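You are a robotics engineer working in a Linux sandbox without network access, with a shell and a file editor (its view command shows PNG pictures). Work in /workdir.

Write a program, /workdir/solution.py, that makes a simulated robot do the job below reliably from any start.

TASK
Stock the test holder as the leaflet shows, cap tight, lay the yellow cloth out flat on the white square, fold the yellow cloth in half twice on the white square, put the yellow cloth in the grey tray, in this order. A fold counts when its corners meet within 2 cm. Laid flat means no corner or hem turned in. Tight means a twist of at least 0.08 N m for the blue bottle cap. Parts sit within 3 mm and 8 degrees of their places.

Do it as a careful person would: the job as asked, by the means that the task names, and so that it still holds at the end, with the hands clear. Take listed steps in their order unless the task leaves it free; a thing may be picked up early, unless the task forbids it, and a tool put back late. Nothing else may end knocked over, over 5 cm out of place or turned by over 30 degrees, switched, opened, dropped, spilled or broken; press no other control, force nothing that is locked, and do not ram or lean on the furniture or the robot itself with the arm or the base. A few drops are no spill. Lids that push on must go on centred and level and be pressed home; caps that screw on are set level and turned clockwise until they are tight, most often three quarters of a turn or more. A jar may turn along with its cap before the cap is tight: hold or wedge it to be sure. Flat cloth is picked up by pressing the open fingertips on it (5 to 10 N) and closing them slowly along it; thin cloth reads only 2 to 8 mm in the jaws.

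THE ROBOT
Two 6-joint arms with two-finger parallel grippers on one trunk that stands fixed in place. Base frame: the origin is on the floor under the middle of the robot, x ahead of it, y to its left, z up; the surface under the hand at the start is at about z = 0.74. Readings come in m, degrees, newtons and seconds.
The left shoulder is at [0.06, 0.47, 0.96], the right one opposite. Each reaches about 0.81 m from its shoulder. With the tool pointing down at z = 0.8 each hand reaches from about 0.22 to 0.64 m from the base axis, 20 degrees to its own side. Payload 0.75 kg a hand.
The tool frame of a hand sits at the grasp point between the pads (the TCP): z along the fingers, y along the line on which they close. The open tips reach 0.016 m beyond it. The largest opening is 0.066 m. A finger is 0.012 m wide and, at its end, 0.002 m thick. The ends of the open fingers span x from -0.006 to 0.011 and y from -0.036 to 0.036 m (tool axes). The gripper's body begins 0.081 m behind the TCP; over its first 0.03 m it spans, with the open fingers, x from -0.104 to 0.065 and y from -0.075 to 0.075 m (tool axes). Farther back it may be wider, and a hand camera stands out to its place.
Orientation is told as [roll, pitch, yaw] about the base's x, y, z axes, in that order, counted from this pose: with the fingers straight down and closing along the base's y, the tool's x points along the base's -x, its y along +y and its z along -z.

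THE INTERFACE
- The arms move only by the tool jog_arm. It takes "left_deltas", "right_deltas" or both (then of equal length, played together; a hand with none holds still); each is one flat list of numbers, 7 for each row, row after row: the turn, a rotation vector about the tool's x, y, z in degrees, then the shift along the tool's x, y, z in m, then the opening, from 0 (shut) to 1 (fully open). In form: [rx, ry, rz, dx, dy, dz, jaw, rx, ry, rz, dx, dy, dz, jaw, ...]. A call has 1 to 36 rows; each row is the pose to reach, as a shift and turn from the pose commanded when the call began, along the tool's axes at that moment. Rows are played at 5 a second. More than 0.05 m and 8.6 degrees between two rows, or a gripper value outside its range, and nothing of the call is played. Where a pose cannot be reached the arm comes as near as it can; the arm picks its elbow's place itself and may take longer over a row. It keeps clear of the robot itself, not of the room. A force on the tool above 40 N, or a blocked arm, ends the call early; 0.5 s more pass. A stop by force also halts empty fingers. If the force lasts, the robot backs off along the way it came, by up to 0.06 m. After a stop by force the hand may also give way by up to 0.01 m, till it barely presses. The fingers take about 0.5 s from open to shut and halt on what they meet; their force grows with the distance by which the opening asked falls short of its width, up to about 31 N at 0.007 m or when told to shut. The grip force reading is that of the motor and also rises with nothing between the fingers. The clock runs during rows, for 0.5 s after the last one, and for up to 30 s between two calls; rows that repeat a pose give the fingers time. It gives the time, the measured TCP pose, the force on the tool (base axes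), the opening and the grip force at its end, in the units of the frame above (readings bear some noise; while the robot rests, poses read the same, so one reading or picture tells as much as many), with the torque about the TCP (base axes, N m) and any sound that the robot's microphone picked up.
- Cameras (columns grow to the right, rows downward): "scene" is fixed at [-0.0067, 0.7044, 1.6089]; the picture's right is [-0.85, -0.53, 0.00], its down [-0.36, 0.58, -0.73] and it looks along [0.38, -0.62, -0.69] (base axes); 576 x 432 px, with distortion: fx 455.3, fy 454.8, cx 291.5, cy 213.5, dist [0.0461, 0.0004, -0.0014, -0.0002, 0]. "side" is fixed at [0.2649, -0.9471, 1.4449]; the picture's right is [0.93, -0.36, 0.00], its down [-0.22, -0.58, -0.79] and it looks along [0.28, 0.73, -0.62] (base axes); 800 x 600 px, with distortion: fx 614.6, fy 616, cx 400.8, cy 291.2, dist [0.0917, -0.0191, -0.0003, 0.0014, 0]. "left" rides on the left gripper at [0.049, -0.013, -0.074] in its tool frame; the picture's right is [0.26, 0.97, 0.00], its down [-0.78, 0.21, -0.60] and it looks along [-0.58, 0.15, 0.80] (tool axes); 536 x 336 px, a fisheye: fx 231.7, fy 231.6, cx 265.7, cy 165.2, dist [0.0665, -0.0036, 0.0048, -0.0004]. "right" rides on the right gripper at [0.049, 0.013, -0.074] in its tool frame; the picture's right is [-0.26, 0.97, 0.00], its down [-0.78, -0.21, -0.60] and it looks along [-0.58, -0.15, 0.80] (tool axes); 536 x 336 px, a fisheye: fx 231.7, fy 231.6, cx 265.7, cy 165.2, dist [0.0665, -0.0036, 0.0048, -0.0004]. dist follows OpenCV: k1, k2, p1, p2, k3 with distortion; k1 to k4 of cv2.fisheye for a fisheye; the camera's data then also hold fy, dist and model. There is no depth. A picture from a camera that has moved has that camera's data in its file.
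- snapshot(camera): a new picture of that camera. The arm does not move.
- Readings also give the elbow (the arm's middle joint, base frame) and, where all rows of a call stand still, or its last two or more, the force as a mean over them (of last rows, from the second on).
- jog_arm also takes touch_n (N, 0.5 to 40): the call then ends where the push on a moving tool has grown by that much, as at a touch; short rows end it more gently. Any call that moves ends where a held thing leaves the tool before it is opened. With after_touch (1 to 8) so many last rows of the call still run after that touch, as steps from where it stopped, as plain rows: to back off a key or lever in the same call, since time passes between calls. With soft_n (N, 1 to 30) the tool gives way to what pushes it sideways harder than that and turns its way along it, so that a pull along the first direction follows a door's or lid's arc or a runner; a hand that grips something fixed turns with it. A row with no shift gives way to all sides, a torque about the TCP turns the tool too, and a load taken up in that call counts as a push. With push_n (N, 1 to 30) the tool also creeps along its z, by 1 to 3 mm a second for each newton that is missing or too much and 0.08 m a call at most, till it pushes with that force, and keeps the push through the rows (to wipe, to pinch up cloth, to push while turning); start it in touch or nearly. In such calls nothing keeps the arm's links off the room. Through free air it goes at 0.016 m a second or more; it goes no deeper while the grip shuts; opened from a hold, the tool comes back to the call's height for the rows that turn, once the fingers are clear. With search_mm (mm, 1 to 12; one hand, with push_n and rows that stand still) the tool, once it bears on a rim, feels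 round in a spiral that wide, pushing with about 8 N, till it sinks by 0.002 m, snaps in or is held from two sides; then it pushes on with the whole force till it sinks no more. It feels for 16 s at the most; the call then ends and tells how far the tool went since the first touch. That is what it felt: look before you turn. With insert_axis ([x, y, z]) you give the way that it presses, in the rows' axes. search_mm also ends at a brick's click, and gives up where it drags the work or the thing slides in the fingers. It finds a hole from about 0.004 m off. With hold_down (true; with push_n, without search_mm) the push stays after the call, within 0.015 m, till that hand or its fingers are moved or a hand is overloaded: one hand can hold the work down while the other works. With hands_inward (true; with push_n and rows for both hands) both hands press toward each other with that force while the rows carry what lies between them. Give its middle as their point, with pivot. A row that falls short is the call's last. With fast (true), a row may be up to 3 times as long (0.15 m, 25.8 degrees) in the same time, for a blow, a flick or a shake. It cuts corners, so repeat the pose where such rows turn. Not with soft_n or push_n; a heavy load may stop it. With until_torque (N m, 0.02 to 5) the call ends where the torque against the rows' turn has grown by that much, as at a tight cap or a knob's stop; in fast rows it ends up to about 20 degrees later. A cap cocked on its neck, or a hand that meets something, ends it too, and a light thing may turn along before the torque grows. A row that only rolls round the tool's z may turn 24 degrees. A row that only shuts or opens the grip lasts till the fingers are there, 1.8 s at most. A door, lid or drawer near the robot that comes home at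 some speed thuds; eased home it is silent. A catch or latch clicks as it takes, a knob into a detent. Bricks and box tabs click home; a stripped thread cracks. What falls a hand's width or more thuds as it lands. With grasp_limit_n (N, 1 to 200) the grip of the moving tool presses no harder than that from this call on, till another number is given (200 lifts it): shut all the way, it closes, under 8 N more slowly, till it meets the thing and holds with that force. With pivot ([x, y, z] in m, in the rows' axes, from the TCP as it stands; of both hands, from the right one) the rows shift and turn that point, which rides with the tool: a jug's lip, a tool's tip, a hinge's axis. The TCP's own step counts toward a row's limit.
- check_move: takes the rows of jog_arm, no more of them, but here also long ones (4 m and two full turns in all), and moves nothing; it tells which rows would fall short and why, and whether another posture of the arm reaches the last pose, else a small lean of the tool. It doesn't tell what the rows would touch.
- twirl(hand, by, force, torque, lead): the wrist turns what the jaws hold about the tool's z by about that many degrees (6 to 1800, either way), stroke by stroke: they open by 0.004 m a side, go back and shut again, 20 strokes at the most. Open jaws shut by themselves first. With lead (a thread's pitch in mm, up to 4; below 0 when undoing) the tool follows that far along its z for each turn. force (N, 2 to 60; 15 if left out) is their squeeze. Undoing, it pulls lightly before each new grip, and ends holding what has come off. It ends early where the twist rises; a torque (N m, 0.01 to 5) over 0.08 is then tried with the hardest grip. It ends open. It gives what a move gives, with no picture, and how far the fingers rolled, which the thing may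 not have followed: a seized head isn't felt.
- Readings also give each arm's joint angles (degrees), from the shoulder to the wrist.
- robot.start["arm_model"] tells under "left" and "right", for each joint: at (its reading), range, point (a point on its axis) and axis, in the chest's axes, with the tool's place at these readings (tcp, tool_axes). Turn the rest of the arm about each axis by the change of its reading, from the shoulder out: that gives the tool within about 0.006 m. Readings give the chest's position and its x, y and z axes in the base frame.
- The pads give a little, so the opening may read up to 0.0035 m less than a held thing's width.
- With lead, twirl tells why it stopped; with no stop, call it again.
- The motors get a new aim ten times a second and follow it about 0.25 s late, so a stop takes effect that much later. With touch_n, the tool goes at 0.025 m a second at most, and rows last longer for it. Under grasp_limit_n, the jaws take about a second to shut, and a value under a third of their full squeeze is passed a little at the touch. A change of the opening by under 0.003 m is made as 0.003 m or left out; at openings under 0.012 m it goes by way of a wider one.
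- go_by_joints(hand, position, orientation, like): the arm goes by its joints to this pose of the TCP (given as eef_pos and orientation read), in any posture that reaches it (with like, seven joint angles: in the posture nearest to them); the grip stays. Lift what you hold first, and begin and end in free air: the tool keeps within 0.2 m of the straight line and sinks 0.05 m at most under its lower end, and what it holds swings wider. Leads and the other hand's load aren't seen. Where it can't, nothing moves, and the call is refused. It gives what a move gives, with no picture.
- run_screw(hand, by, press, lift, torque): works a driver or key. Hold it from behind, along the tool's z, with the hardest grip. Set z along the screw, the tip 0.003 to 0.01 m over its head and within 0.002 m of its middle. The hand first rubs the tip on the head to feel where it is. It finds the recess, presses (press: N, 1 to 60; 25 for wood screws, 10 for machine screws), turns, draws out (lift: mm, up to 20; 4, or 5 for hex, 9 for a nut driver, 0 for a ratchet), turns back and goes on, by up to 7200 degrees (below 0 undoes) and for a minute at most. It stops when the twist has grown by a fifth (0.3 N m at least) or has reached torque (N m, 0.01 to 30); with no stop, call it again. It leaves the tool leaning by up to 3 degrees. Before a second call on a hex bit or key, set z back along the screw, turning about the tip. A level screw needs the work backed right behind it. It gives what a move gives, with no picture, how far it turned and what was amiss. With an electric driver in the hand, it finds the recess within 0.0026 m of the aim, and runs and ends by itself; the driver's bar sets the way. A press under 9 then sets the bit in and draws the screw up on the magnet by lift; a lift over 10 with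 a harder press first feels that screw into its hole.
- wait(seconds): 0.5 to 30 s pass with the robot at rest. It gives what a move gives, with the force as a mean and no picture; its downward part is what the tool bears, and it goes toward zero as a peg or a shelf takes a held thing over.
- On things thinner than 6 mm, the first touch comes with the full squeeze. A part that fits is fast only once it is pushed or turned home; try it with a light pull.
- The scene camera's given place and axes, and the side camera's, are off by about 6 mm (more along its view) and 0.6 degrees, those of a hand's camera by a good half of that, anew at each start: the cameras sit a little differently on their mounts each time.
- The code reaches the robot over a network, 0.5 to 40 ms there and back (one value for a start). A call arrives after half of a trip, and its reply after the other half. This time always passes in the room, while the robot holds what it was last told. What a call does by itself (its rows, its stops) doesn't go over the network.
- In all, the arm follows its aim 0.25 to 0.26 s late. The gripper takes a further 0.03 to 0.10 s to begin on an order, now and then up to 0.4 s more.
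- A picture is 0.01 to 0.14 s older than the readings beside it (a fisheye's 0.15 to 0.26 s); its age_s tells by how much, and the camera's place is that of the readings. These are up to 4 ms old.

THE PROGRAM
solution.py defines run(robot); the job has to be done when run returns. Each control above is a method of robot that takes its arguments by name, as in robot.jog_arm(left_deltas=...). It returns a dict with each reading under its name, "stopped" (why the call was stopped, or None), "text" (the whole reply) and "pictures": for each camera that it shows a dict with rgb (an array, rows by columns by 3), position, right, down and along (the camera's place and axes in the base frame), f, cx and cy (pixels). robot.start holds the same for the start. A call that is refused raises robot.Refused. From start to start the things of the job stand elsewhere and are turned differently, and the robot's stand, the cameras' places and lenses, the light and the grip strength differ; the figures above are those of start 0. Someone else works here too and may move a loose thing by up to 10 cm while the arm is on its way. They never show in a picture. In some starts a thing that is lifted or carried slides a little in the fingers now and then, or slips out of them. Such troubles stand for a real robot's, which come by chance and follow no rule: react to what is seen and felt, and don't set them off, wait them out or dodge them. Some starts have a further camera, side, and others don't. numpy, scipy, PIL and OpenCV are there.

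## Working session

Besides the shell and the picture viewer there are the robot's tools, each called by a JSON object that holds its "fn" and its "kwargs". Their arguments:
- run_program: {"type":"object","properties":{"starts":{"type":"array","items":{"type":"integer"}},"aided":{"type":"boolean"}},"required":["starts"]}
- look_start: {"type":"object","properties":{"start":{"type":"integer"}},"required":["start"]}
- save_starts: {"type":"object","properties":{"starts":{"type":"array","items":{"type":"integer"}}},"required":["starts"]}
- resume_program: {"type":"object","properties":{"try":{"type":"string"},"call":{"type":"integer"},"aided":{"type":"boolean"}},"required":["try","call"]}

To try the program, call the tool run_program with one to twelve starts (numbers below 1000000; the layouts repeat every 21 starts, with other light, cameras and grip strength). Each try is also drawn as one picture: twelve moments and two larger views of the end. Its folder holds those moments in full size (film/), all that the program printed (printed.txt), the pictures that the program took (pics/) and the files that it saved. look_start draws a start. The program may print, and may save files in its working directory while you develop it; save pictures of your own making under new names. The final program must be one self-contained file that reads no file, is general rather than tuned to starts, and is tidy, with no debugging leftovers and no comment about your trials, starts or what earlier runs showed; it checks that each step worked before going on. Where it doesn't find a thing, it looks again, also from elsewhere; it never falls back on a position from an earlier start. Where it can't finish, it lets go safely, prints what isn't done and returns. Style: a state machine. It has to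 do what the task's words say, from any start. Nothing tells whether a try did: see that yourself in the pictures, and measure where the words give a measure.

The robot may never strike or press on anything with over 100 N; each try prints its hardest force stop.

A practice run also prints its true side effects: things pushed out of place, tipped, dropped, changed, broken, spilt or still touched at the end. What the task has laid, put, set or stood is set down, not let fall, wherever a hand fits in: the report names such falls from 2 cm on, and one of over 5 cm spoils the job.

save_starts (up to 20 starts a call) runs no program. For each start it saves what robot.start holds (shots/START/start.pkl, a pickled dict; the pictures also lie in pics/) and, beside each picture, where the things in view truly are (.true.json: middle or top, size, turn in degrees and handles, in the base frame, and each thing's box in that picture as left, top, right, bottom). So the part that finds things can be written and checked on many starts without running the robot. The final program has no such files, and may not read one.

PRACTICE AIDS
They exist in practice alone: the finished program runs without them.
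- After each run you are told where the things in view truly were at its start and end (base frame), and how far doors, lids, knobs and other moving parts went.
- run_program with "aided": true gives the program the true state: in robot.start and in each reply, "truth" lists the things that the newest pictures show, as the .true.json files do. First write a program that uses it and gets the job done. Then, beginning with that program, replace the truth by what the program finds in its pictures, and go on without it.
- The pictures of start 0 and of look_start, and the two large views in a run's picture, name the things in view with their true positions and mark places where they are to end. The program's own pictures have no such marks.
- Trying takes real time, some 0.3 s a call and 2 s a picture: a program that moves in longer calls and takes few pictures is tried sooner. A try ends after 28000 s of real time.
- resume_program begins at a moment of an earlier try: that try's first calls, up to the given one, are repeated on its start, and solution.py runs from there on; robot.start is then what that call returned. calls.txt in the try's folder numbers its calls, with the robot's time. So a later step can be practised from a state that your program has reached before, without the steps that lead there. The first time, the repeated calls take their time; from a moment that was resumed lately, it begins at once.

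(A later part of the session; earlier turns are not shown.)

{"fn": "run_program", "kwargs": {"starts": [200,201,202,203,204,205,206,207,208,209,210,211], "aided": true}}

```text
start 200: the program ran to its end; ended at 1556 s after 938 calls; force stops 0; side effects: none; picture: runs/076_start200/film.png
truly, at the start (base frame, m): cleaner bottle middle [0.536, -0.027, 0.776], turned -150.0 degrees; black loupe middle [0.56, -0.093, 0.755], turned -1.0 degrees; orange brush middle [0.644, 0.083, 0.745], turned -154.0 degrees; green test cell middle [0.481, -0.048, 0.765], turned 105.0 degrees; green test cell middle [0.557, -0.214, 0.765], turned 167.0 degrees; green test cell middle [0.647, -0.263, 0.765], turned -12.0 degrees; blue bottle cap middle [0.615, -0.078, 0.747], turned -133.0 degrees; yellow cloth middle [0.418, -0.134, 0.759], its own corners [[0.39, -0.067, 0.741], [0.351, -0.146, 0.741], [0.384, -0.208, 0.741], [0.489, -0.104, 0.741]], 27% lying open; white square top [0.435, 0.19, 0.74], turned -90.0 degrees; grey tray top [0.358, -0.337, 0.743], turned -88.0 degrees; grey tray middle [0.358, -0.337, 0.751], turned -88.0 degrees; green safe speaker middle [0.347, -0.486, 0.756], turned -90.0 degrees; silver power switch middle [0.305, -0.486, 0.757], turned -90.0 degrees; green safe speaker middle [0.347, -0.522, 0.756], turned -90.0 degrees; silver power switch middle [0.305, -0.522, 0.757], turned -90.0 degrees; white parts board middle [0.325, -0.54, 0.747], turned -90.0 degrees
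truly, at the end (base frame, m): cleaner bottle middle [0.532, -0.293, 0.782], turned 72.0 degrees; black loupe middle [0.537, -0.342, 0.761], turned 119.0 degrees; orange brush middle [0.501, -0.341, 0.794], turned 152.0 degrees; green test cell middle [0.509, -0.41, 0.771], turned 164.0 degrees; green test cell middle [0.509, -0.375, 0.771], turned 66.0 degrees; green test cell middle [0.54, -0.391, 0.771], turned 177.0 degrees; blue bottle cap middle [0.532, -0.293, 0.815], turned -31.0 degrees; yellow cloth middle [0.279, 0.02, 0.748], its own corners [[0.27, 0.196, 0.741], [0.321, 0.022, 0.754], [0.244, -0.122, 0.756], [0.377, 0.014, 0.748]], 35% lying open; white square top [0.435, 0.19, 0.74], turned -90.0 degrees; grey tray top [0.358, -0.337, 0.743], turned -88.0 degrees; grey tray middle [0.358, -0.337, 0.751], turned -88.0 degrees; silver power switch middle [0.305, -0.486, 0.757], turned -90.0 degrees; blue t-shirt middle [0.505, 0.517, 0.757], its own corners (two of the hem, then the upper outer ends) [[0.35, 0.339, 0.767], [0.602, 0.461, 0.796], [0.644, 0.51, 0.799], [0.304, 0.641, 0.744]], the middle of its top edge [0.587, 0.637, 0.757], 30% lying open; green safe speaker middle [0.347, -0.486, 0.756], turned -90.0 degrees; silver power switch middle [0.305, -0.522, 0.757], turned -90.0 degrees; green safe speaker middle [0.347, -0.522, 0.756], turned -90.0 degrees

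start 201: the program ran to its end; ended at 1819 s after 1188 calls; force stops 0; side effects: none; picture: runs/076_start201/film.png
truly, at the start (base frame, m): cleaner bottle middle [0.423, 0.107, 0.776], turned 155.0 degrees; black loupe middle [0.574, -0.07, 0.755], turned -97.0 degrees; orange brush middle [0.618, 0.092, 0.745], turned -144.0 degrees; green test cell middle [0.657, -0.089, 0.765], turned 81.0 degrees; green test cell middle [0.53, -0.062, 0.765], turned -113.0 degrees; green test cell middle [0.575, 0.009, 0.765], turned 152.0 degrees; blue bottle cap middle [0.548, 0.053, 0.747], turned -167.0 degrees; yellow cloth middle [0.326, -0.004, 0.759], its own corners [[0.277, 0.09, 0.741], [0.265, -0.003, 0.741], [0.275, -0.083, 0.741], [0.416, -0.004, 0.74]], 28% lying open; white square top [0.435, 0.29, 0.74], turned -90.0 degrees; grey tray top [0.344, -0.216, 0.743], turned -89.0 degrees; bare safe cover middle [0.355, -0.765, 0.749], turned -90.0 degrees; bare safe cover middle [0.355, -0.61, 0.749], turned -90.0 degrees; silver power switch middle [0.305, -0.494, 0.757], turned -90.0 degrees; green safe speaker middle [0.347, -0.494, 0.756], turned -90.0 degrees; bare safe cover middle [0.535, -0.765, 0.749], turned -90.0 degrees; silver power switch middle [0.305, -0.458, 0.757], turned -90.0 degrees
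truly, at the end (base frame, m): cleaner bottle middle [0.531, -0.193, 0.782], turned 159.0 degrees; black loupe middle [0.537, -0.241, 0.761], turned 33.0 degrees; orange brush middle [0.501, -0.241, 0.794], turned -31.0 degrees; green test cell middle [0.54, -0.291, 0.771], turned -28.0 degrees; green test cell middle [0.509, -0.276, 0.771], turned 36.0 degrees; green test cell middle [0.509, -0.308, 0.771], turned 70.0 degrees; blue bottle cap middle [0.531, -0.193, 0.815], turned -48.0 degrees; yellow cloth middle [0.339, 0.042, 0.743], its own corners [[0.249, -0.086, 0.741], [0.453, -0.087, 0.743], [0.459, 0.166, 0.741], [0.245, 0.163, 0.751]], 82% lying open; white square top [0.435, 0.29, 0.74], turned -90.0 degrees; grey tray top [0.344, -0.216, 0.743], turned -89.0 degrees; green safe speaker middle [0.347, -0.494, 0.756], turned -90.0 degrees; silver power switch middle [0.305, -0.494, 0.757], turned -90.0 degrees; green safe speaker middle [0.347, -0.458, 0.756], turned -90.0 degrees; silver power switch middle [0.305, -0.458, 0.757], turned -90.0 degrees; green safe speaker middle [0.347, -0.422, 0.756], turned -90.0 degrees; silver power switch middle [0.305, -0.422, 0.757], turned -90.0 degrees

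start 202: the program ran to its end; ended at 1546 s after 916 calls; force stops 1, the hardest at 40 N; side effects: none; picture: runs/076_start202/film.png
truly, at the start (base frame, m): cleaner bottle middle [0.643, -0.404, 0.776], turned -37.0 degrees; black loupe middle [0.618, 0.021, 0.755], turned 108.0 degrees; orange brush middle [0.621, -0.13, 0.745], turned 144.0 degrees; green test cell middle [0.505, -0.318, 0.765], turned -17.0 degrees; green test cell middle [0.553, -0.302, 0.765], turned -105.0 degrees; green test cell middle [0.499, -0.147, 0.765], turned 49.0 degrees; blue bottle cap middle [0.439, -0.139, 0.747], turned -59.0 degrees; yellow cloth middle [0.326, -0.176, 0.756], its own corners [[0.301, -0.089, 0.741], [0.253, -0.193, 0.745], [0.298, -0.258, 0.741], [0.417, -0.181, 0.74]], 28% lying open; white square top [0.435, 0.09, 0.74], turned -90.0 degrees; grey tray top [0.359, -0.455, 0.743], turned -92.0 degrees; grey tray middle [0.359, -0.455, 0.751], turned -92.0 degrees; green safe speaker middle [0.347, -0.586, 0.756], turned -90.0 degrees; silver power switch middle [0.305, -0.586, 0.757], turned -90.0 degrees; green safe speaker middle [0.347, -0.622, 0.756], turned -90.0 degrees; silver power switch middle [0.305, -0.622, 0.757], turned -90.0 degrees; green safe speaker middle [0.347, -0.658, 0.756], turned -90.0 degrees
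truly, at the end (base frame, m): cleaner bottle middle [0.531, -0.393, 0.782], turned 166.0 degrees; black loupe middle [0.537, -0.441, 0.761], turned -113.0 degrees; orange brush middle [0.501, -0.44, 0.794], turned -65.0 degrees; green test cell middle [0.508, -0.475, 0.771], turned -107.0 degrees; green test cell middle [0.54, -0.491, 0.771], turned -126.0 degrees; green test cell middle [0.51, -0.51, 0.771], turned -47.0 degrees; blue bottle cap middle [0.531, -0.393, 0.815], turned 54.0 degrees; yellow cloth middle [0.435, 0.075, 0.742], its own corners [[0.552, 0.196, 0.754], [0.558, -0.048, 0.746], [0.307, -0.053, 0.742], [0.308, 0.203, 0.741]], 96% lying open; white square top [0.435, 0.09, 0.74], turned -90.0 degrees; grey tray top [0.359, -0.455, 0.743], turned -92.0 degrees; green safe speaker middle [0.347, -0.586, 0.756], turned -90.0 degrees; silver power switch middle [0.305, -0.586, 0.757], turned -90.0 degrees; green safe speaker middle [0.347, -0.622, 0.756], turned -90.0 degrees; grey tray middle [0.359, -0.455, 0.751], turned -92.0 degrees; silver power switch middle [0.305, -0.622, 0.757], turned -90.0 degrees; green safe speaker middle [0.347, -0.658, 0.756], turned -90.0 degrees

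start 203: the program ran to its end; ended at 1858 s after 1178 calls; force stops 2, the hardest at 42 N; side effects: none; picture: runs/076_start203/film.png
truly, at the start (base frame, m): cleaner bottle middle [0.62, -0.134, 0.776], turned 95.0 degrees; black loupe middle [0.568, -0.022, 0.755], turned -55.0 degrees; orange brush middle [0.63, 0.132, 0.745], turned 143.0 degrees; green test cell middle [0.585, 0.063, 0.765], turned -113.0 degrees; green test cell middle [0.573, -0.08, 0.765], turned -6.0 degrees; green test cell middle [0.618, -0.248, 0.765], turned 86.0 degrees; blue bottle cap middle [0.422, 0.119, 0.747], turned 139.0 degrees; yellow cloth middle [0.371, -0.02, 0.758], its own corners [[0.343, 0.065, 0.741], [0.296, -0.027, 0.741], [0.349, -0.087, 0.741], [0.435, -0.058, 0.741]], 28% lying open; white square top [0.435, 0.29, 0.74], turned -90.0 degrees; grey tray top [0.366, -0.241, 0.743], turned -96.0 degrees; bare safe cover middle [0.355, -0.765, 0.749], turned -90.0 degrees; bare safe cover middle [0.355, -0.61, 0.749], turned -90.0 degrees; silver power switch middle [0.305, -0.494, 0.757], turned -90.0 degrees; green safe speaker middle [0.347, -0.494, 0.756], turned -90.0 degrees; bare safe cover middle [0.535, -0.765, 0.749], turned -90.0 degrees; silver power switch middle [0.305, -0.458, 0.757], turned -90.0 degrees
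truly, at the end (base frame, m): cleaner bottle middle [0.531, -0.193, 0.782], turned 105.0 degrees; black loupe middle [0.537, -0.242, 0.761], turned 46.0 degrees; orange brush middle [0.501, -0.241, 0.794], turned 35.0 degrees; green test cell middle [0.51, -0.309, 0.771], turned -54.0 degrees; green test cell middle [0.54, -0.291, 0.771], turned 160.0 degrees; green test cell middle [0.509, -0.275, 0.771], turned 168.0 degrees; blue bottle cap middle [0.531, -0.193, 0.815], turned -133.0 degrees; yellow cloth middle [0.425, 0.026, 0.745], its own corners [[0.444, 0.145, 0.743], [0.479, -0.064, 0.742], [0.534, -0.052, 0.741], [0.411, 0.169, 0.741]], 48% lying open; white square top [0.435, 0.29, 0.74], turned -90.0 degrees; grey tray top [0.366, -0.241, 0.743], turned -96.0 degrees; grey tray middle [0.366, -0.241, 0.751], turned -96.0 degrees; green safe speaker middle [0.347, -0.494, 0.756], turned -90.0 degrees; silver power switch middle [0.305, -0.494, 0.757], turned -90.0 degrees; green safe speaker middle [0.347, -0.458, 0.756], turned -90.0 degrees; silver power switch middle [0.305, -0.458, 0.757], turned -90.0 degrees; green safe speaker middle [0.347, -0.422, 0.756], turned -90.0 degrees

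start 204: the program ran to its end; ended at 1722 s after 1078 calls; force stops 0; side effects: none; picture: runs/076_start204/film.png
truly, at the start (base frame, m): cleaner bottle middle [0.625, -0.287, 0.776], turned 125.0 degrees; black loupe middle [0.651, -0.17, 0.755], turned -129.0 degrees; orange brush middle [0.664, 0.16, 0.745], turned -149.0 degrees; green test cell middle [0.649, -0.062, 0.765], turned -21.0 degrees; green test cell middle [0.489, 0.051, 0.765], turned 126.0 degrees; green test cell middle [0.586, -0.075, 0.765], turned -27.0 degrees; blue bottle cap middle [0.57, 0.007, 0.747], turned -134.0 degrees; yellow cloth middle [0.355, -0.017, 0.76], its own corners [[0.33, 0.058, 0.741], [0.283, -0.035, 0.741], [0.31, -0.116, 0.741], [0.432, -0.044, 0.741]], 29% lying open; white square top [0.435, 0.29, 0.74], turned -90.0 degrees; grey tray top [0.37, -0.237, 0.743], turned -96.0 degrees; bare safe cover middle [0.355, -0.765, 0.749], turned -90.0 degrees; bare safe cover middle [0.355, -0.61, 0.749], turned -90.0 degrees; silver power switch middle [0.305, -0.494, 0.757], turned -90.0 degrees; green safe speaker middle [0.347, -0.494, 0.756], turned -90.0 degrees; bare safe cover middle [0.535, -0.765, 0.749], turned -90.0 degrees; silver power switch middle [0.305, -0.458, 0.757], turned -90.0 degrees
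truly, at the end (base frame, m): cleaner bottle middle [0.532, -0.193, 0.782], turned 20.0 degrees; black loupe middle [0.537, -0.241, 0.761], turned -50.0 degrees; orange brush middle [0.501, -0.241, 0.794], turned -120.0 degrees; green test cell middle [0.541, -0.291, 0.771], turned -135.0 degrees; green test cell middle [0.509, -0.31, 0.771], turned -103.0 degrees; green test cell middle [0.509, -0.275, 0.771], turned 134.0 degrees; blue bottle cap middle [0.532, -0.193, 0.815], turned -50.0 degrees; yellow cloth middle [0.338, 0.07, 0.746], its own corners [[0.459, 0.176, 0.741], [0.258, 0.175, 0.769], [0.256, -0.045, 0.744], [0.449, -0.056, 0.741]], 72% lying open; white square top [0.435, 0.29, 0.74], turned -90.0 degrees; grey tray top [0.37, -0.237, 0.743], turned -96.0 degrees; grey tray middle [0.37, -0.237, 0.751], turned -96.0 degrees; silver power switch middle [0.305, -0.386, 0.757], turned -90.0 degrees; green safe speaker middle [0.347, -0.386, 0.756], turned -90.0 degrees; silver power switch middle [0.305, -0.422, 0.757], turned -90.0 degrees; green safe speaker middle [0.347, -0.422, 0.756], turned -90.0 degrees; white parts board middle [0.325, -0.44, 0.747], turned -90.0 degrees

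start 205: the program ran to its end; ended at 1638 s after 1018 calls; force stops 0; side effects: none; picture: runs/076_start205/film.png
truly, at the start (base frame, m): cleaner bottle middle [0.605, 0.042, 0.776], turned -97.0 degrees; black loupe middle [0.566, -0.04, 0.755], turned -123.0 degrees; orange brush middle [0.526, -0.176, 0.745], turned -163.0 degrees; green test cell middle [0.636, -0.341, 0.765], turned 168.0 degrees; green test cell middle [0.668, -0.265, 0.765], turned 13.0 degrees; green test cell middle [0.605, -0.249, 0.765], turned -104.0 degrees; blue bottle cap middle [0.612, -0.21, 0.747], turned -96.0 degrees; yellow cloth middle [0.423, -0.118, 0.757], its own corners [[0.381, -0.038, 0.741], [0.351, -0.106, 0.741], [0.357, -0.192, 0.742], [0.519, -0.118, 0.741]], 34% lying open; white square top [0.435, 0.14, 0.74], turned -90.0 degrees; grey tray top [0.366, -0.378, 0.743], turned -86.0 degrees; grey tray middle [0.366, -0.378, 0.751], turned -86.0 degrees; green safe speaker middle [0.347, -0.536, 0.756], turned -90.0 degrees; silver power switch middle [0.305, -0.536, 0.757], turned -90.0 degrees; green safe speaker middle [0.347, -0.572, 0.756], turned -90.0 degrees; silver power switch middle [0.305, -0.572, 0.757], turned -90.0 degrees; white parts board middle [0.325, -0.59, 0.747], turned -90.0 degrees
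truly, at the end (base frame, m): cleaner bottle middle [0.532, -0.343, 0.782], turned -151.0 degrees; black loupe middle [0.537, -0.391, 0.761], turned -43.0 degrees; orange brush middle [0.5, -0.391, 0.794], turned 145.0 degrees; green test cell middle [0.509, -0.426, 0.771], turned 26.0 degrees; green test cell middle [0.509, -0.459, 0.771], turned -67.0 degrees; green test cell middle [0.542, -0.441, 0.771], turned 138.0 degrees; blue bottle cap middle [0.532, -0.343, 0.815], turned -54.0 degrees; yellow cloth middle [0.443, 0.047, 0.752], its own corners [[0.494, 0.031, 0.741], [0.525, 0.098, 0.741], [0.362, 0.038, 0.741], [0.378, 0.054, 0.741]], 36% lying open; white square top [0.435, 0.14, 0.74], turned -90.0 degrees; grey tray top [0.366, -0.378, 0.743], turned -86.0 degrees; green safe speaker middle [0.347, -0.536, 0.756], turned -90.0 degrees; silver power switch middle [0.305, -0.536, 0.757], turned -90.0 degrees; green safe speaker middle [0.347, -0.572, 0.756], turned -90.0 degrees; silver power switch middle [0.305, -0.572, 0.757], turned -90.0 degrees; green safe speaker middle [0.347, -0.608, 0.756], turned -90.0 degrees; silver power switch middle [0.305, -0.608, 0.757], turned -90.0 degrees

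start 206: the program ran to its end; ended at 1514 s after 902 calls; force stops 0; side effects: none; picture: runs/076_start206/film.png
truly, at the start (base frame, m): cleaner bottle middle [0.572, -0.107, 0.776], turned 79.0 degrees; black loupe middle [0.518, -0.3, 0.755], turned -3.0 degrees; orange brush middle [0.579, -0.196, 0.745], turned -164.0 degrees; green test cell middle [0.571, -0.294, 0.765], turned 42.0 degrees; green test cell middle [0.657, -0.187, 0.765], turned -159.0 degrees; green test cell middle [0.662, -0.395, 0.765], turned -113.0 degrees; blue bottle cap middle [0.62, -0.387, 0.747], turned -159.0 degrees; yellow cloth middle [0.33, -0.18, 0.76], its own corners [[0.309, -0.111, 0.741], [0.261, -0.184, 0.741], [0.305, -0.255, 0.741], [0.412, -0.165, 0.74]], 26% lying open; white square top [0.435, 0.09, 0.74], turned -90.0 degrees; grey tray top [0.341, -0.456, 0.743], turned -91.0 degrees; grey tray middle [0.341, -0.456, 0.751], turned -91.0 degrees; silver power switch middle [0.305, -0.586, 0.757], turned -90.0 degrees; green safe speaker middle [0.347, -0.586, 0.756], turned -90.0 degrees; silver power switch middle [0.305, -0.622, 0.757], turned -90.0 degrees; green safe speaker middle [0.347, -0.622, 0.756], turned -90.0 degrees; white parts board middle [0.325, -0.64, 0.747], turned -90.0 degrees
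truly, at the end (base frame, m): cleaner bottle middle [0.532, -0.393, 0.782], turned -155.0 degrees; black loupe middle [0.537, -0.442, 0.761], turned -73.0 degrees; orange brush middle [0.501, -0.441, 0.794], turned -72.0 degrees; green test cell middle [0.54, -0.491, 0.771], turned 22.0 degrees; green test cell middle [0.51, -0.509, 0.771], turned 41.0 degrees; green test cell middle [0.508, -0.475, 0.771], turned 87.0 degrees; blue bottle cap middle [0.532, -0.393, 0.815], turned 27.0 degrees; yellow cloth middle [0.306, 0.024, 0.749], its own corners [[0.412, 0.129, 0.747], [0.368, -0.023, 0.741], [0.244, -0.096, 0.748], [0.243, 0.136, 0.748]], 44% lying open; white square top [0.435, 0.09, 0.74], turned -90.0 degrees; grey tray top [0.341, -0.456, 0.743], turned -91.0 degrees; blue t-shirt middle [0.505, 0.417, 0.757], its own corners (two of the hem, then the upper outer ends) [[0.35, 0.239, 0.767], [0.602, 0.361, 0.796], [0.644, 0.41, 0.799], [0.304, 0.541, 0.744]], the middle of its top edge [0.587, 0.537, 0.757], 30% lying open; grey tray middle [0.341, -0.456, 0.751], turned -91.0 degrees

start 207: the program ran to its end; ended at 1654 s after 1019 calls; force stops 1, the hardest at 40 N; side effects: none; picture: runs/076_start207/film.png
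truly, at the start (base frame, m): cleaner bottle middle [0.423, -0.111, 0.776], turned -80.0 degrees; black loupe middle [0.596, -0.335, 0.755], turned -140.0 degrees; orange brush middle [0.666, -0.169, 0.745], turned 165.0 degrees; green test cell middle [0.593, -0.194, 0.765], turned 135.0 degrees; green test cell middle [0.661, -0.248, 0.765], turned -134.0 degrees; green test cell middle [0.576, -0.157, 0.765], turned 48.0 degrees; blue bottle cap middle [0.549, -0.276, 0.747], turned 136.0 degrees; yellow cloth middle [0.358, -0.22, 0.757], its own corners [[0.351, -0.138, 0.741], [0.29, -0.207, 0.741], [0.312, -0.292, 0.741], [0.442, -0.264, 0.741]], 29% lying open; white square top [0.435, 0.09, 0.74], turned -90.0 degrees; grey tray top [0.348, -0.413, 0.743], turned -88.0 degrees; grey tray middle [0.348, -0.413, 0.751], turned -88.0 degrees; green safe speaker middle [0.347, -0.586, 0.756], turned -90.0 degrees; silver power switch middle [0.305, -0.586, 0.757], turned -90.0 degrees; green safe speaker middle [0.347, -0.622, 0.756], turned -90.0 degrees; silver power switch middle [0.305, -0.622, 0.757], turned -90.0 degrees; white parts board middle [0.325, -0.64, 0.747], turned -90.0 degrees
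truly, at the end (base frame, m): cleaner bottle middle [0.532, -0.393, 0.782], turned 170.0 degrees; black loupe middle [0.538, -0.441, 0.761], turned 130.0 degrees; orange brush middle [0.501, -0.441, 0.794], turned 143.0 degrees; green test cell middle [0.541, -0.491, 0.771], turned -17.0 degrees; green test cell middle [0.509, -0.476, 0.771], turned 17.0 degrees; green test cell middle [0.51, -0.509, 0.771], turned -43.0 degrees; blue bottle cap middle [0.532, -0.393, 0.815], turned -134.0 degrees; yellow cloth middle [0.432, 0.101, 0.744], its own corners [[0.304, 0.161, 0.743], [0.31, 0.164, 0.743], [0.564, 0.144, 0.744], [0.554, 0.154, 0.749]], 50% lying open; white square top [0.435, 0.09, 0.74], turned -90.0 degrees; grey tray top [0.348, -0.412, 0.743], turned -88.0 degrees; blue t-shirt middle [0.505, 0.417, 0.757], its own corners (two of the hem, then the upper outer ends) [[0.35, 0.239, 0.767], [0.602, 0.361, 0.796], [0.644, 0.41, 0.799], [0.304, 0.541, 0.744]], the middle of its top edge [0.587, 0.537, 0.757], 30% lying open; leaflet middle [0.804, -0.296, 0.873], turned -90.0 degrees; grey tray middle [0.348, -0.412, 0.751], turned -88.0 degrees

start 208: the program ran to its end; ended at 952 s after 617 calls; force stops 1, the hardest at 48 N; side effects: wj wipe is still touched; picture: runs/076_start208/film.png
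truly, at the start (base frame, m): cleaner bottle middle [0.555, -0.217, 0.776], turned 129.0 degrees; black loupe middle [0.589, -0.155, 0.755], turned -96.0 degrees; orange brush middle [0.56, -0.006, 0.745], turned -159.0 degrees; green test cell middle [0.533, -0.093, 0.765], turned -2.0 degrees; green test cell middle [0.51, -0.023, 0.765], turned -43.0 degrees; green test cell middle [0.579, -0.096, 0.765], turned 149.0 degrees; blue bottle cap middle [0.634, -0.263, 0.747], turned -121.0 degrees; yellow cloth middle [0.373, -0.097, 0.755], its own corners [[0.326, -0.012, 0.741], [0.293, -0.106, 0.741], [0.338, -0.193, 0.742], [0.49, -0.081, 0.741]], 37% lying open; white square top [0.435, 0.19, 0.74], turned -90.0 degrees; grey tray top [0.379, -0.338, 0.743], turned -96.0 degrees; grey tray middle [0.379, -0.338, 0.751], turned -96.0 degrees; green safe speaker middle [0.347, -0.486, 0.756], turned -90.0 degrees; silver power switch middle [0.305, -0.486, 0.757], turned -90.0 degrees; green safe speaker middle [0.347, -0.522, 0.756], turned -90.0 degrees; silver power switch middle [0.305, -0.522, 0.757], turned -90.0 degrees; white parts board middle [0.325, -0.54, 0.747], turned -90.0 degrees
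truly, at the end (base frame, m): cleaner bottle middle [0.532, -0.293, 0.782], turned 80.0 degrees; black loupe middle [0.538, -0.341, 0.761], turned 44.0 degrees; orange brush middle [0.501, -0.341, 0.794], turned 97.0 degrees; green test cell middle [0.509, -0.376, 0.771], turned 168.0 degrees; green test cell middle [0.509, -0.41, 0.771], turned -1.0 degrees; green test cell middle [0.54, -0.391, 0.771], turned -29.0 degrees; blue bottle cap middle [0.532, -0.293, 0.815], turned -139.0 degrees; yellow cloth middle [0.484, 0.12, 0.749], its own corners [[0.533, 0.16, 0.766], [0.42, 0.103, 0.762], [0.553, 0.175, 0.742], [0.525, 0.202, 0.742]], 27% lying open; white square top [0.435, 0.19, 0.74], turned -90.0 degrees; grey tray top [0.379, -0.338, 0.743], turned -96.0 degrees; blue t-shirt middle [0.505, 0.517, 0.757], its own corners (two of the hem, then the upper outer ends) [[0.35, 0.339, 0.767], [0.602, 0.461, 0.796], [0.644, 0.51, 0.799], [0.304, 0.641, 0.744]], the middle of its top edge [0.587, 0.637, 0.757], 30% lying open; leaflet middle [0.787, -0.243, 0.873], turned -93.0 degrees; grey tray middle [0.379, -0.338, 0.751], turned -96.0 degrees

start 209: the program ran to its end; ended at 1522 s after 925 calls; force stops 0; side effects: none; picture: runs/076_start209/film.png
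truly, at the start (base frame, m): cleaner bottle middle [0.651, -0.262, 0.776], turned 111.0 degrees; black loupe middle [0.642, -0.42, 0.755], turned -36.0 degrees; orange brush middle [0.651, -0.118, 0.745], turned -173.0 degrees; green test cell middle [0.54, -0.139, 0.765], turned 113.0 degrees; green test cell middle [0.542, -0.196, 0.765], turned 35.0 degrees; green test cell middle [0.524, -0.287, 0.765], turned -71.0 degrees; blue bottle cap middle [0.574, -0.263, 0.747], turned -92.0 degrees; yellow cloth middle [0.343, -0.18, 0.758], its own corners [[0.353, -0.098, 0.741], [0.293, -0.173, 0.741], [0.294, -0.266, 0.741], [0.431, -0.177, 0.741]], 28% lying open; white square top [0.435, 0.09, 0.74], turned -90.0 degrees; grey tray top [0.346, -0.416, 0.743], turned -87.0 degrees; grey tray middle [0.346, -0.416, 0.751], turned -87.0 degrees; green safe speaker middle [0.347, -0.586, 0.756], turned -90.0 degrees; silver power switch middle [0.305, -0.586, 0.757], turned -90.0 degrees; green safe speaker middle [0.347, -0.622, 0.756], turned -90.0 degrees; silver power switch middle [0.305, -0.622, 0.757], turned -90.0 degrees; white parts board middle [0.325, -0.64, 0.747], turned -90.0 degrees
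truly, at the end (base frame, m): cleaner bottle middle [0.531, -0.393, 0.782], turned 124.0 degrees; black loupe middle [0.538, -0.441, 0.761], turned 33.0 degrees; orange brush middle [0.501, -0.441, 0.794], turned 94.0 degrees; green test cell middle [0.509, -0.51, 0.771], turned 94.0 degrees; green test cell middle [0.541, -0.491, 0.771], turned 5.0 degrees; green test cell middle [0.51, -0.475, 0.771], turned -161.0 degrees; blue bottle cap middle [0.531, -0.393, 0.815], turned -70.0 degrees; yellow cloth middle [0.418, 0.165, 0.752], its own corners [[0.293, 0.189, 0.741], [0.338, 0.225, 0.743], [0.446, 0.061, 0.749], [0.453, 0.188, 0.759]], 33% lying open; white square top [0.435, 0.09, 0.74], turned -90.0 degrees; grey tray top [0.346, -0.416, 0.743], turned -87.0 degrees; blue t-shirt middle [0.505, 0.418, 0.757], its own corners (two of the hem, then the upper outer ends) [[0.347, 0.239, 0.768], [0.602, 0.361, 0.796], [0.644, 0.41, 0.799], [0.304, 0.541, 0.744]], the middle of its top edge [0.587, 0.537, 0.757], 30% lying open; green safe speaker middle [0.347, -0.586, 0.756], turned -90.0 degrees; silver power switch middle [0.305, -0.586, 0.757], turned -90.0 degrees; green safe speaker middle [0.347, -0.622, 0.756], turned -90.0 degrees; silver power switch middle [0.305, -0.622, 0.757], turned -90.0 degrees; grey tray middle [0.346, -0.416, 0.751], turned -87.0 degrees

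start 210: the program ran to its end; ended at 1123 s after 709 calls; force stops 0; side effects: none; picture: runs/076_start210/film.png
truly, at the start (base frame, m): cleaner bottle middle [0.593, -0.317, 0.776], turned -40.0 degrees; black loupe middle [0.453, -0.145, 0.755], turned -119.0 degrees; orange brush middle [0.541, -0.136, 0.745], turned 144.0 degrees; green test cell middle [0.695, -0.495, 0.765], turned -111.0 degrees; green test cell middle [0.622, -0.463, 0.765], turned 171.0 degrees; green test cell middle [0.623, -0.372, 0.765], turned 175.0 degrees; blue bottle cap middle [0.637, -0.125, 0.747], turned -19.0 degrees; yellow cloth middle [0.479, -0.274, 0.762], its own corners [[0.45, -0.193, 0.741], [0.409, -0.285, 0.741], [0.429, -0.374, 0.742], [0.56, -0.272, 0.741]], 30% lying open; white square top [0.485, 0.04, 0.74], turned -90.0 degrees; grey tray top [0.405, -0.491, 0.743], turned -81.0 degrees; grey tray middle [0.405, -0.491, 0.751], turned -81.0 degrees; silver power switch middle [0.355, -0.636, 0.757], turned -90.0 degrees; green safe speaker middle [0.397, -0.636, 0.756], turned -90.0 degrees; silver power switch middle [0.355, -0.672, 0.757], turned -90.0 degrees; green safe speaker middle [0.397, -0.672, 0.756], turned -90.0 degrees; silver power switch middle [0.355, -0.708, 0.757], turned -90.0 degrees
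truly, at the end (base frame, m): cleaner bottle middle [0.581, -0.443, 0.782], turned -87.0 degrees; black loupe middle [0.588, -0.491, 0.761], turned 151.0 degrees; orange brush middle [0.551, -0.491, 0.794], turned -76.0 degrees; green test cell middle [0.591, -0.541, 0.771], turned -130.0 degrees; green test cell middle [0.559, -0.525, 0.771], turned 92.0 degrees; green test cell middle [0.56, -0.559, 0.771], turned 95.0 degrees; blue bottle cap middle [0.581, -0.443, 0.815], turned -137.0 degrees; yellow cloth middle [0.407, -0.49, 0.749], its own corners [[0.349, -0.427, 0.747], [0.364, -0.422, 0.75], [0.361, -0.439, 0.749], [0.346, -0.425, 0.747]], 26% lying open; white square top [0.485, 0.04, 0.74], turned -90.0 degrees; grey tray top [0.405, -0.491, 0.743], turned -81.0 degrees; grey tray middle [0.405, -0.491, 0.751], turned -81.0 degrees; silver power switch middle [0.355, -0.636, 0.757], turned -90.0 degrees; green safe speaker middle [0.397, -0.636, 0.756], turned -90.0 degrees; silver power switch middle [0.355, -0.672, 0.757], turned -90.0 degrees; green safe speaker middle [0.397, -0.672, 0.756], turned -90.0 degrees; silver power switch middle [0.355, -0.708, 0.757], turned -90.0 degrees

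start 211: the program ran to its end; ended at 1864 s after 1216 calls; force stops 0; side effects: none; picture: runs/076_start211/film.png
truly, at the start (base frame, m): cleaner bottle middle [0.586, -0.096, 0.776], turned -33.0 degrees; black loupe middle [0.498, -0.082, 0.755], turned -76.0 degrees; orange brush middle [0.658, 0.141, 0.745], turned 175.0 degrees; green test cell middle [0.593, -0.278, 0.765], turned -64.0 degrees; green test cell middle [0.562, 0.115, 0.765], turned 105.0 degrees; green test cell middle [0.649, -0.166, 0.765], turned -7.0 degrees; blue bottle cap middle [0.578, -0.015, 0.747], turned 134.0 degrees; yellow cloth middle [0.405, 0.03, 0.759], its own corners [[0.364, 0.095, 0.741], [0.334, 0.008, 0.752], [0.403, -0.068, 0.741], [0.49, 0.042, 0.741]], 28% lying open; white square top [0.435, 0.29, 0.74], turned -90.0 degrees; grey tray top [0.363, -0.223, 0.743], turned -88.0 degrees; bare safe cover middle [0.355, -0.765, 0.749], turned -90.0 degrees; bare safe cover middle [0.355, -0.61, 0.749], turned -90.0 degrees; silver power switch middle [0.305, -0.494, 0.757], turned -90.0 degrees; green safe speaker middle [0.347, -0.494, 0.756], turned -90.0 degrees; silver power switch middle [0.305, -0.458, 0.757], turned -90.0 degrees; green safe speaker middle [0.347, -0.458, 0.756], turned -90.0 degrees
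truly, at the end (base frame, m): cleaner bottle middle [0.531, -0.193, 0.782], turned 135.0 degrees; black loupe middle [0.537, -0.241, 0.761], turned 134.0 degrees; orange brush middle [0.501, -0.241, 0.794], turned -123.0 degrees; green test cell middle [0.51, -0.274, 0.771], turned 16.0 degrees; green test cell middle [0.509, -0.31, 0.771], turned 24.0 degrees; green test cell middle [0.541, -0.292, 0.771], turned 71.0 degrees; blue bottle cap middle [0.531, -0.193, 0.815], turned 99.0 degrees; yellow cloth middle [0.425, 0.259, 0.742], its own corners [[0.562, 0.377, 0.741], [0.312, 0.39, 0.741], [0.293, 0.14, 0.741], [0.531, 0.127, 0.741]], 96% lying open; white square top [0.435, 0.29, 0.74], turned -90.0 degrees; grey tray top [0.363, -0.223, 0.743], turned -88.0 degrees; green safe speaker middle [0.347, -0.494, 0.756], turned -90.0 degrees; silver power switch middle [0.305, -0.494, 0.757], turned -90.0 degrees; green safe speaker middle [0.347, -0.458, 0.756], turned -90.0 degrees; blue t-shirt middle [0.505, 0.617, 0.757], its own corners (two of the hem, then the upper outer ends) [[0.35, 0.439, 0.767], [0.602, 0.561, 0.796], [0.644, 0.61, 0.799], [0.304, 0.741, 0.744]], the middle of its top edge [0.587, 0.737, 0.757], 30% lying open; silver power switch middle [0.305, -0.458, 0.757], turned -90.0 degrees; green safe speaker middle [0.347, -0.422, 0.756], turned -90.0 degrees
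```

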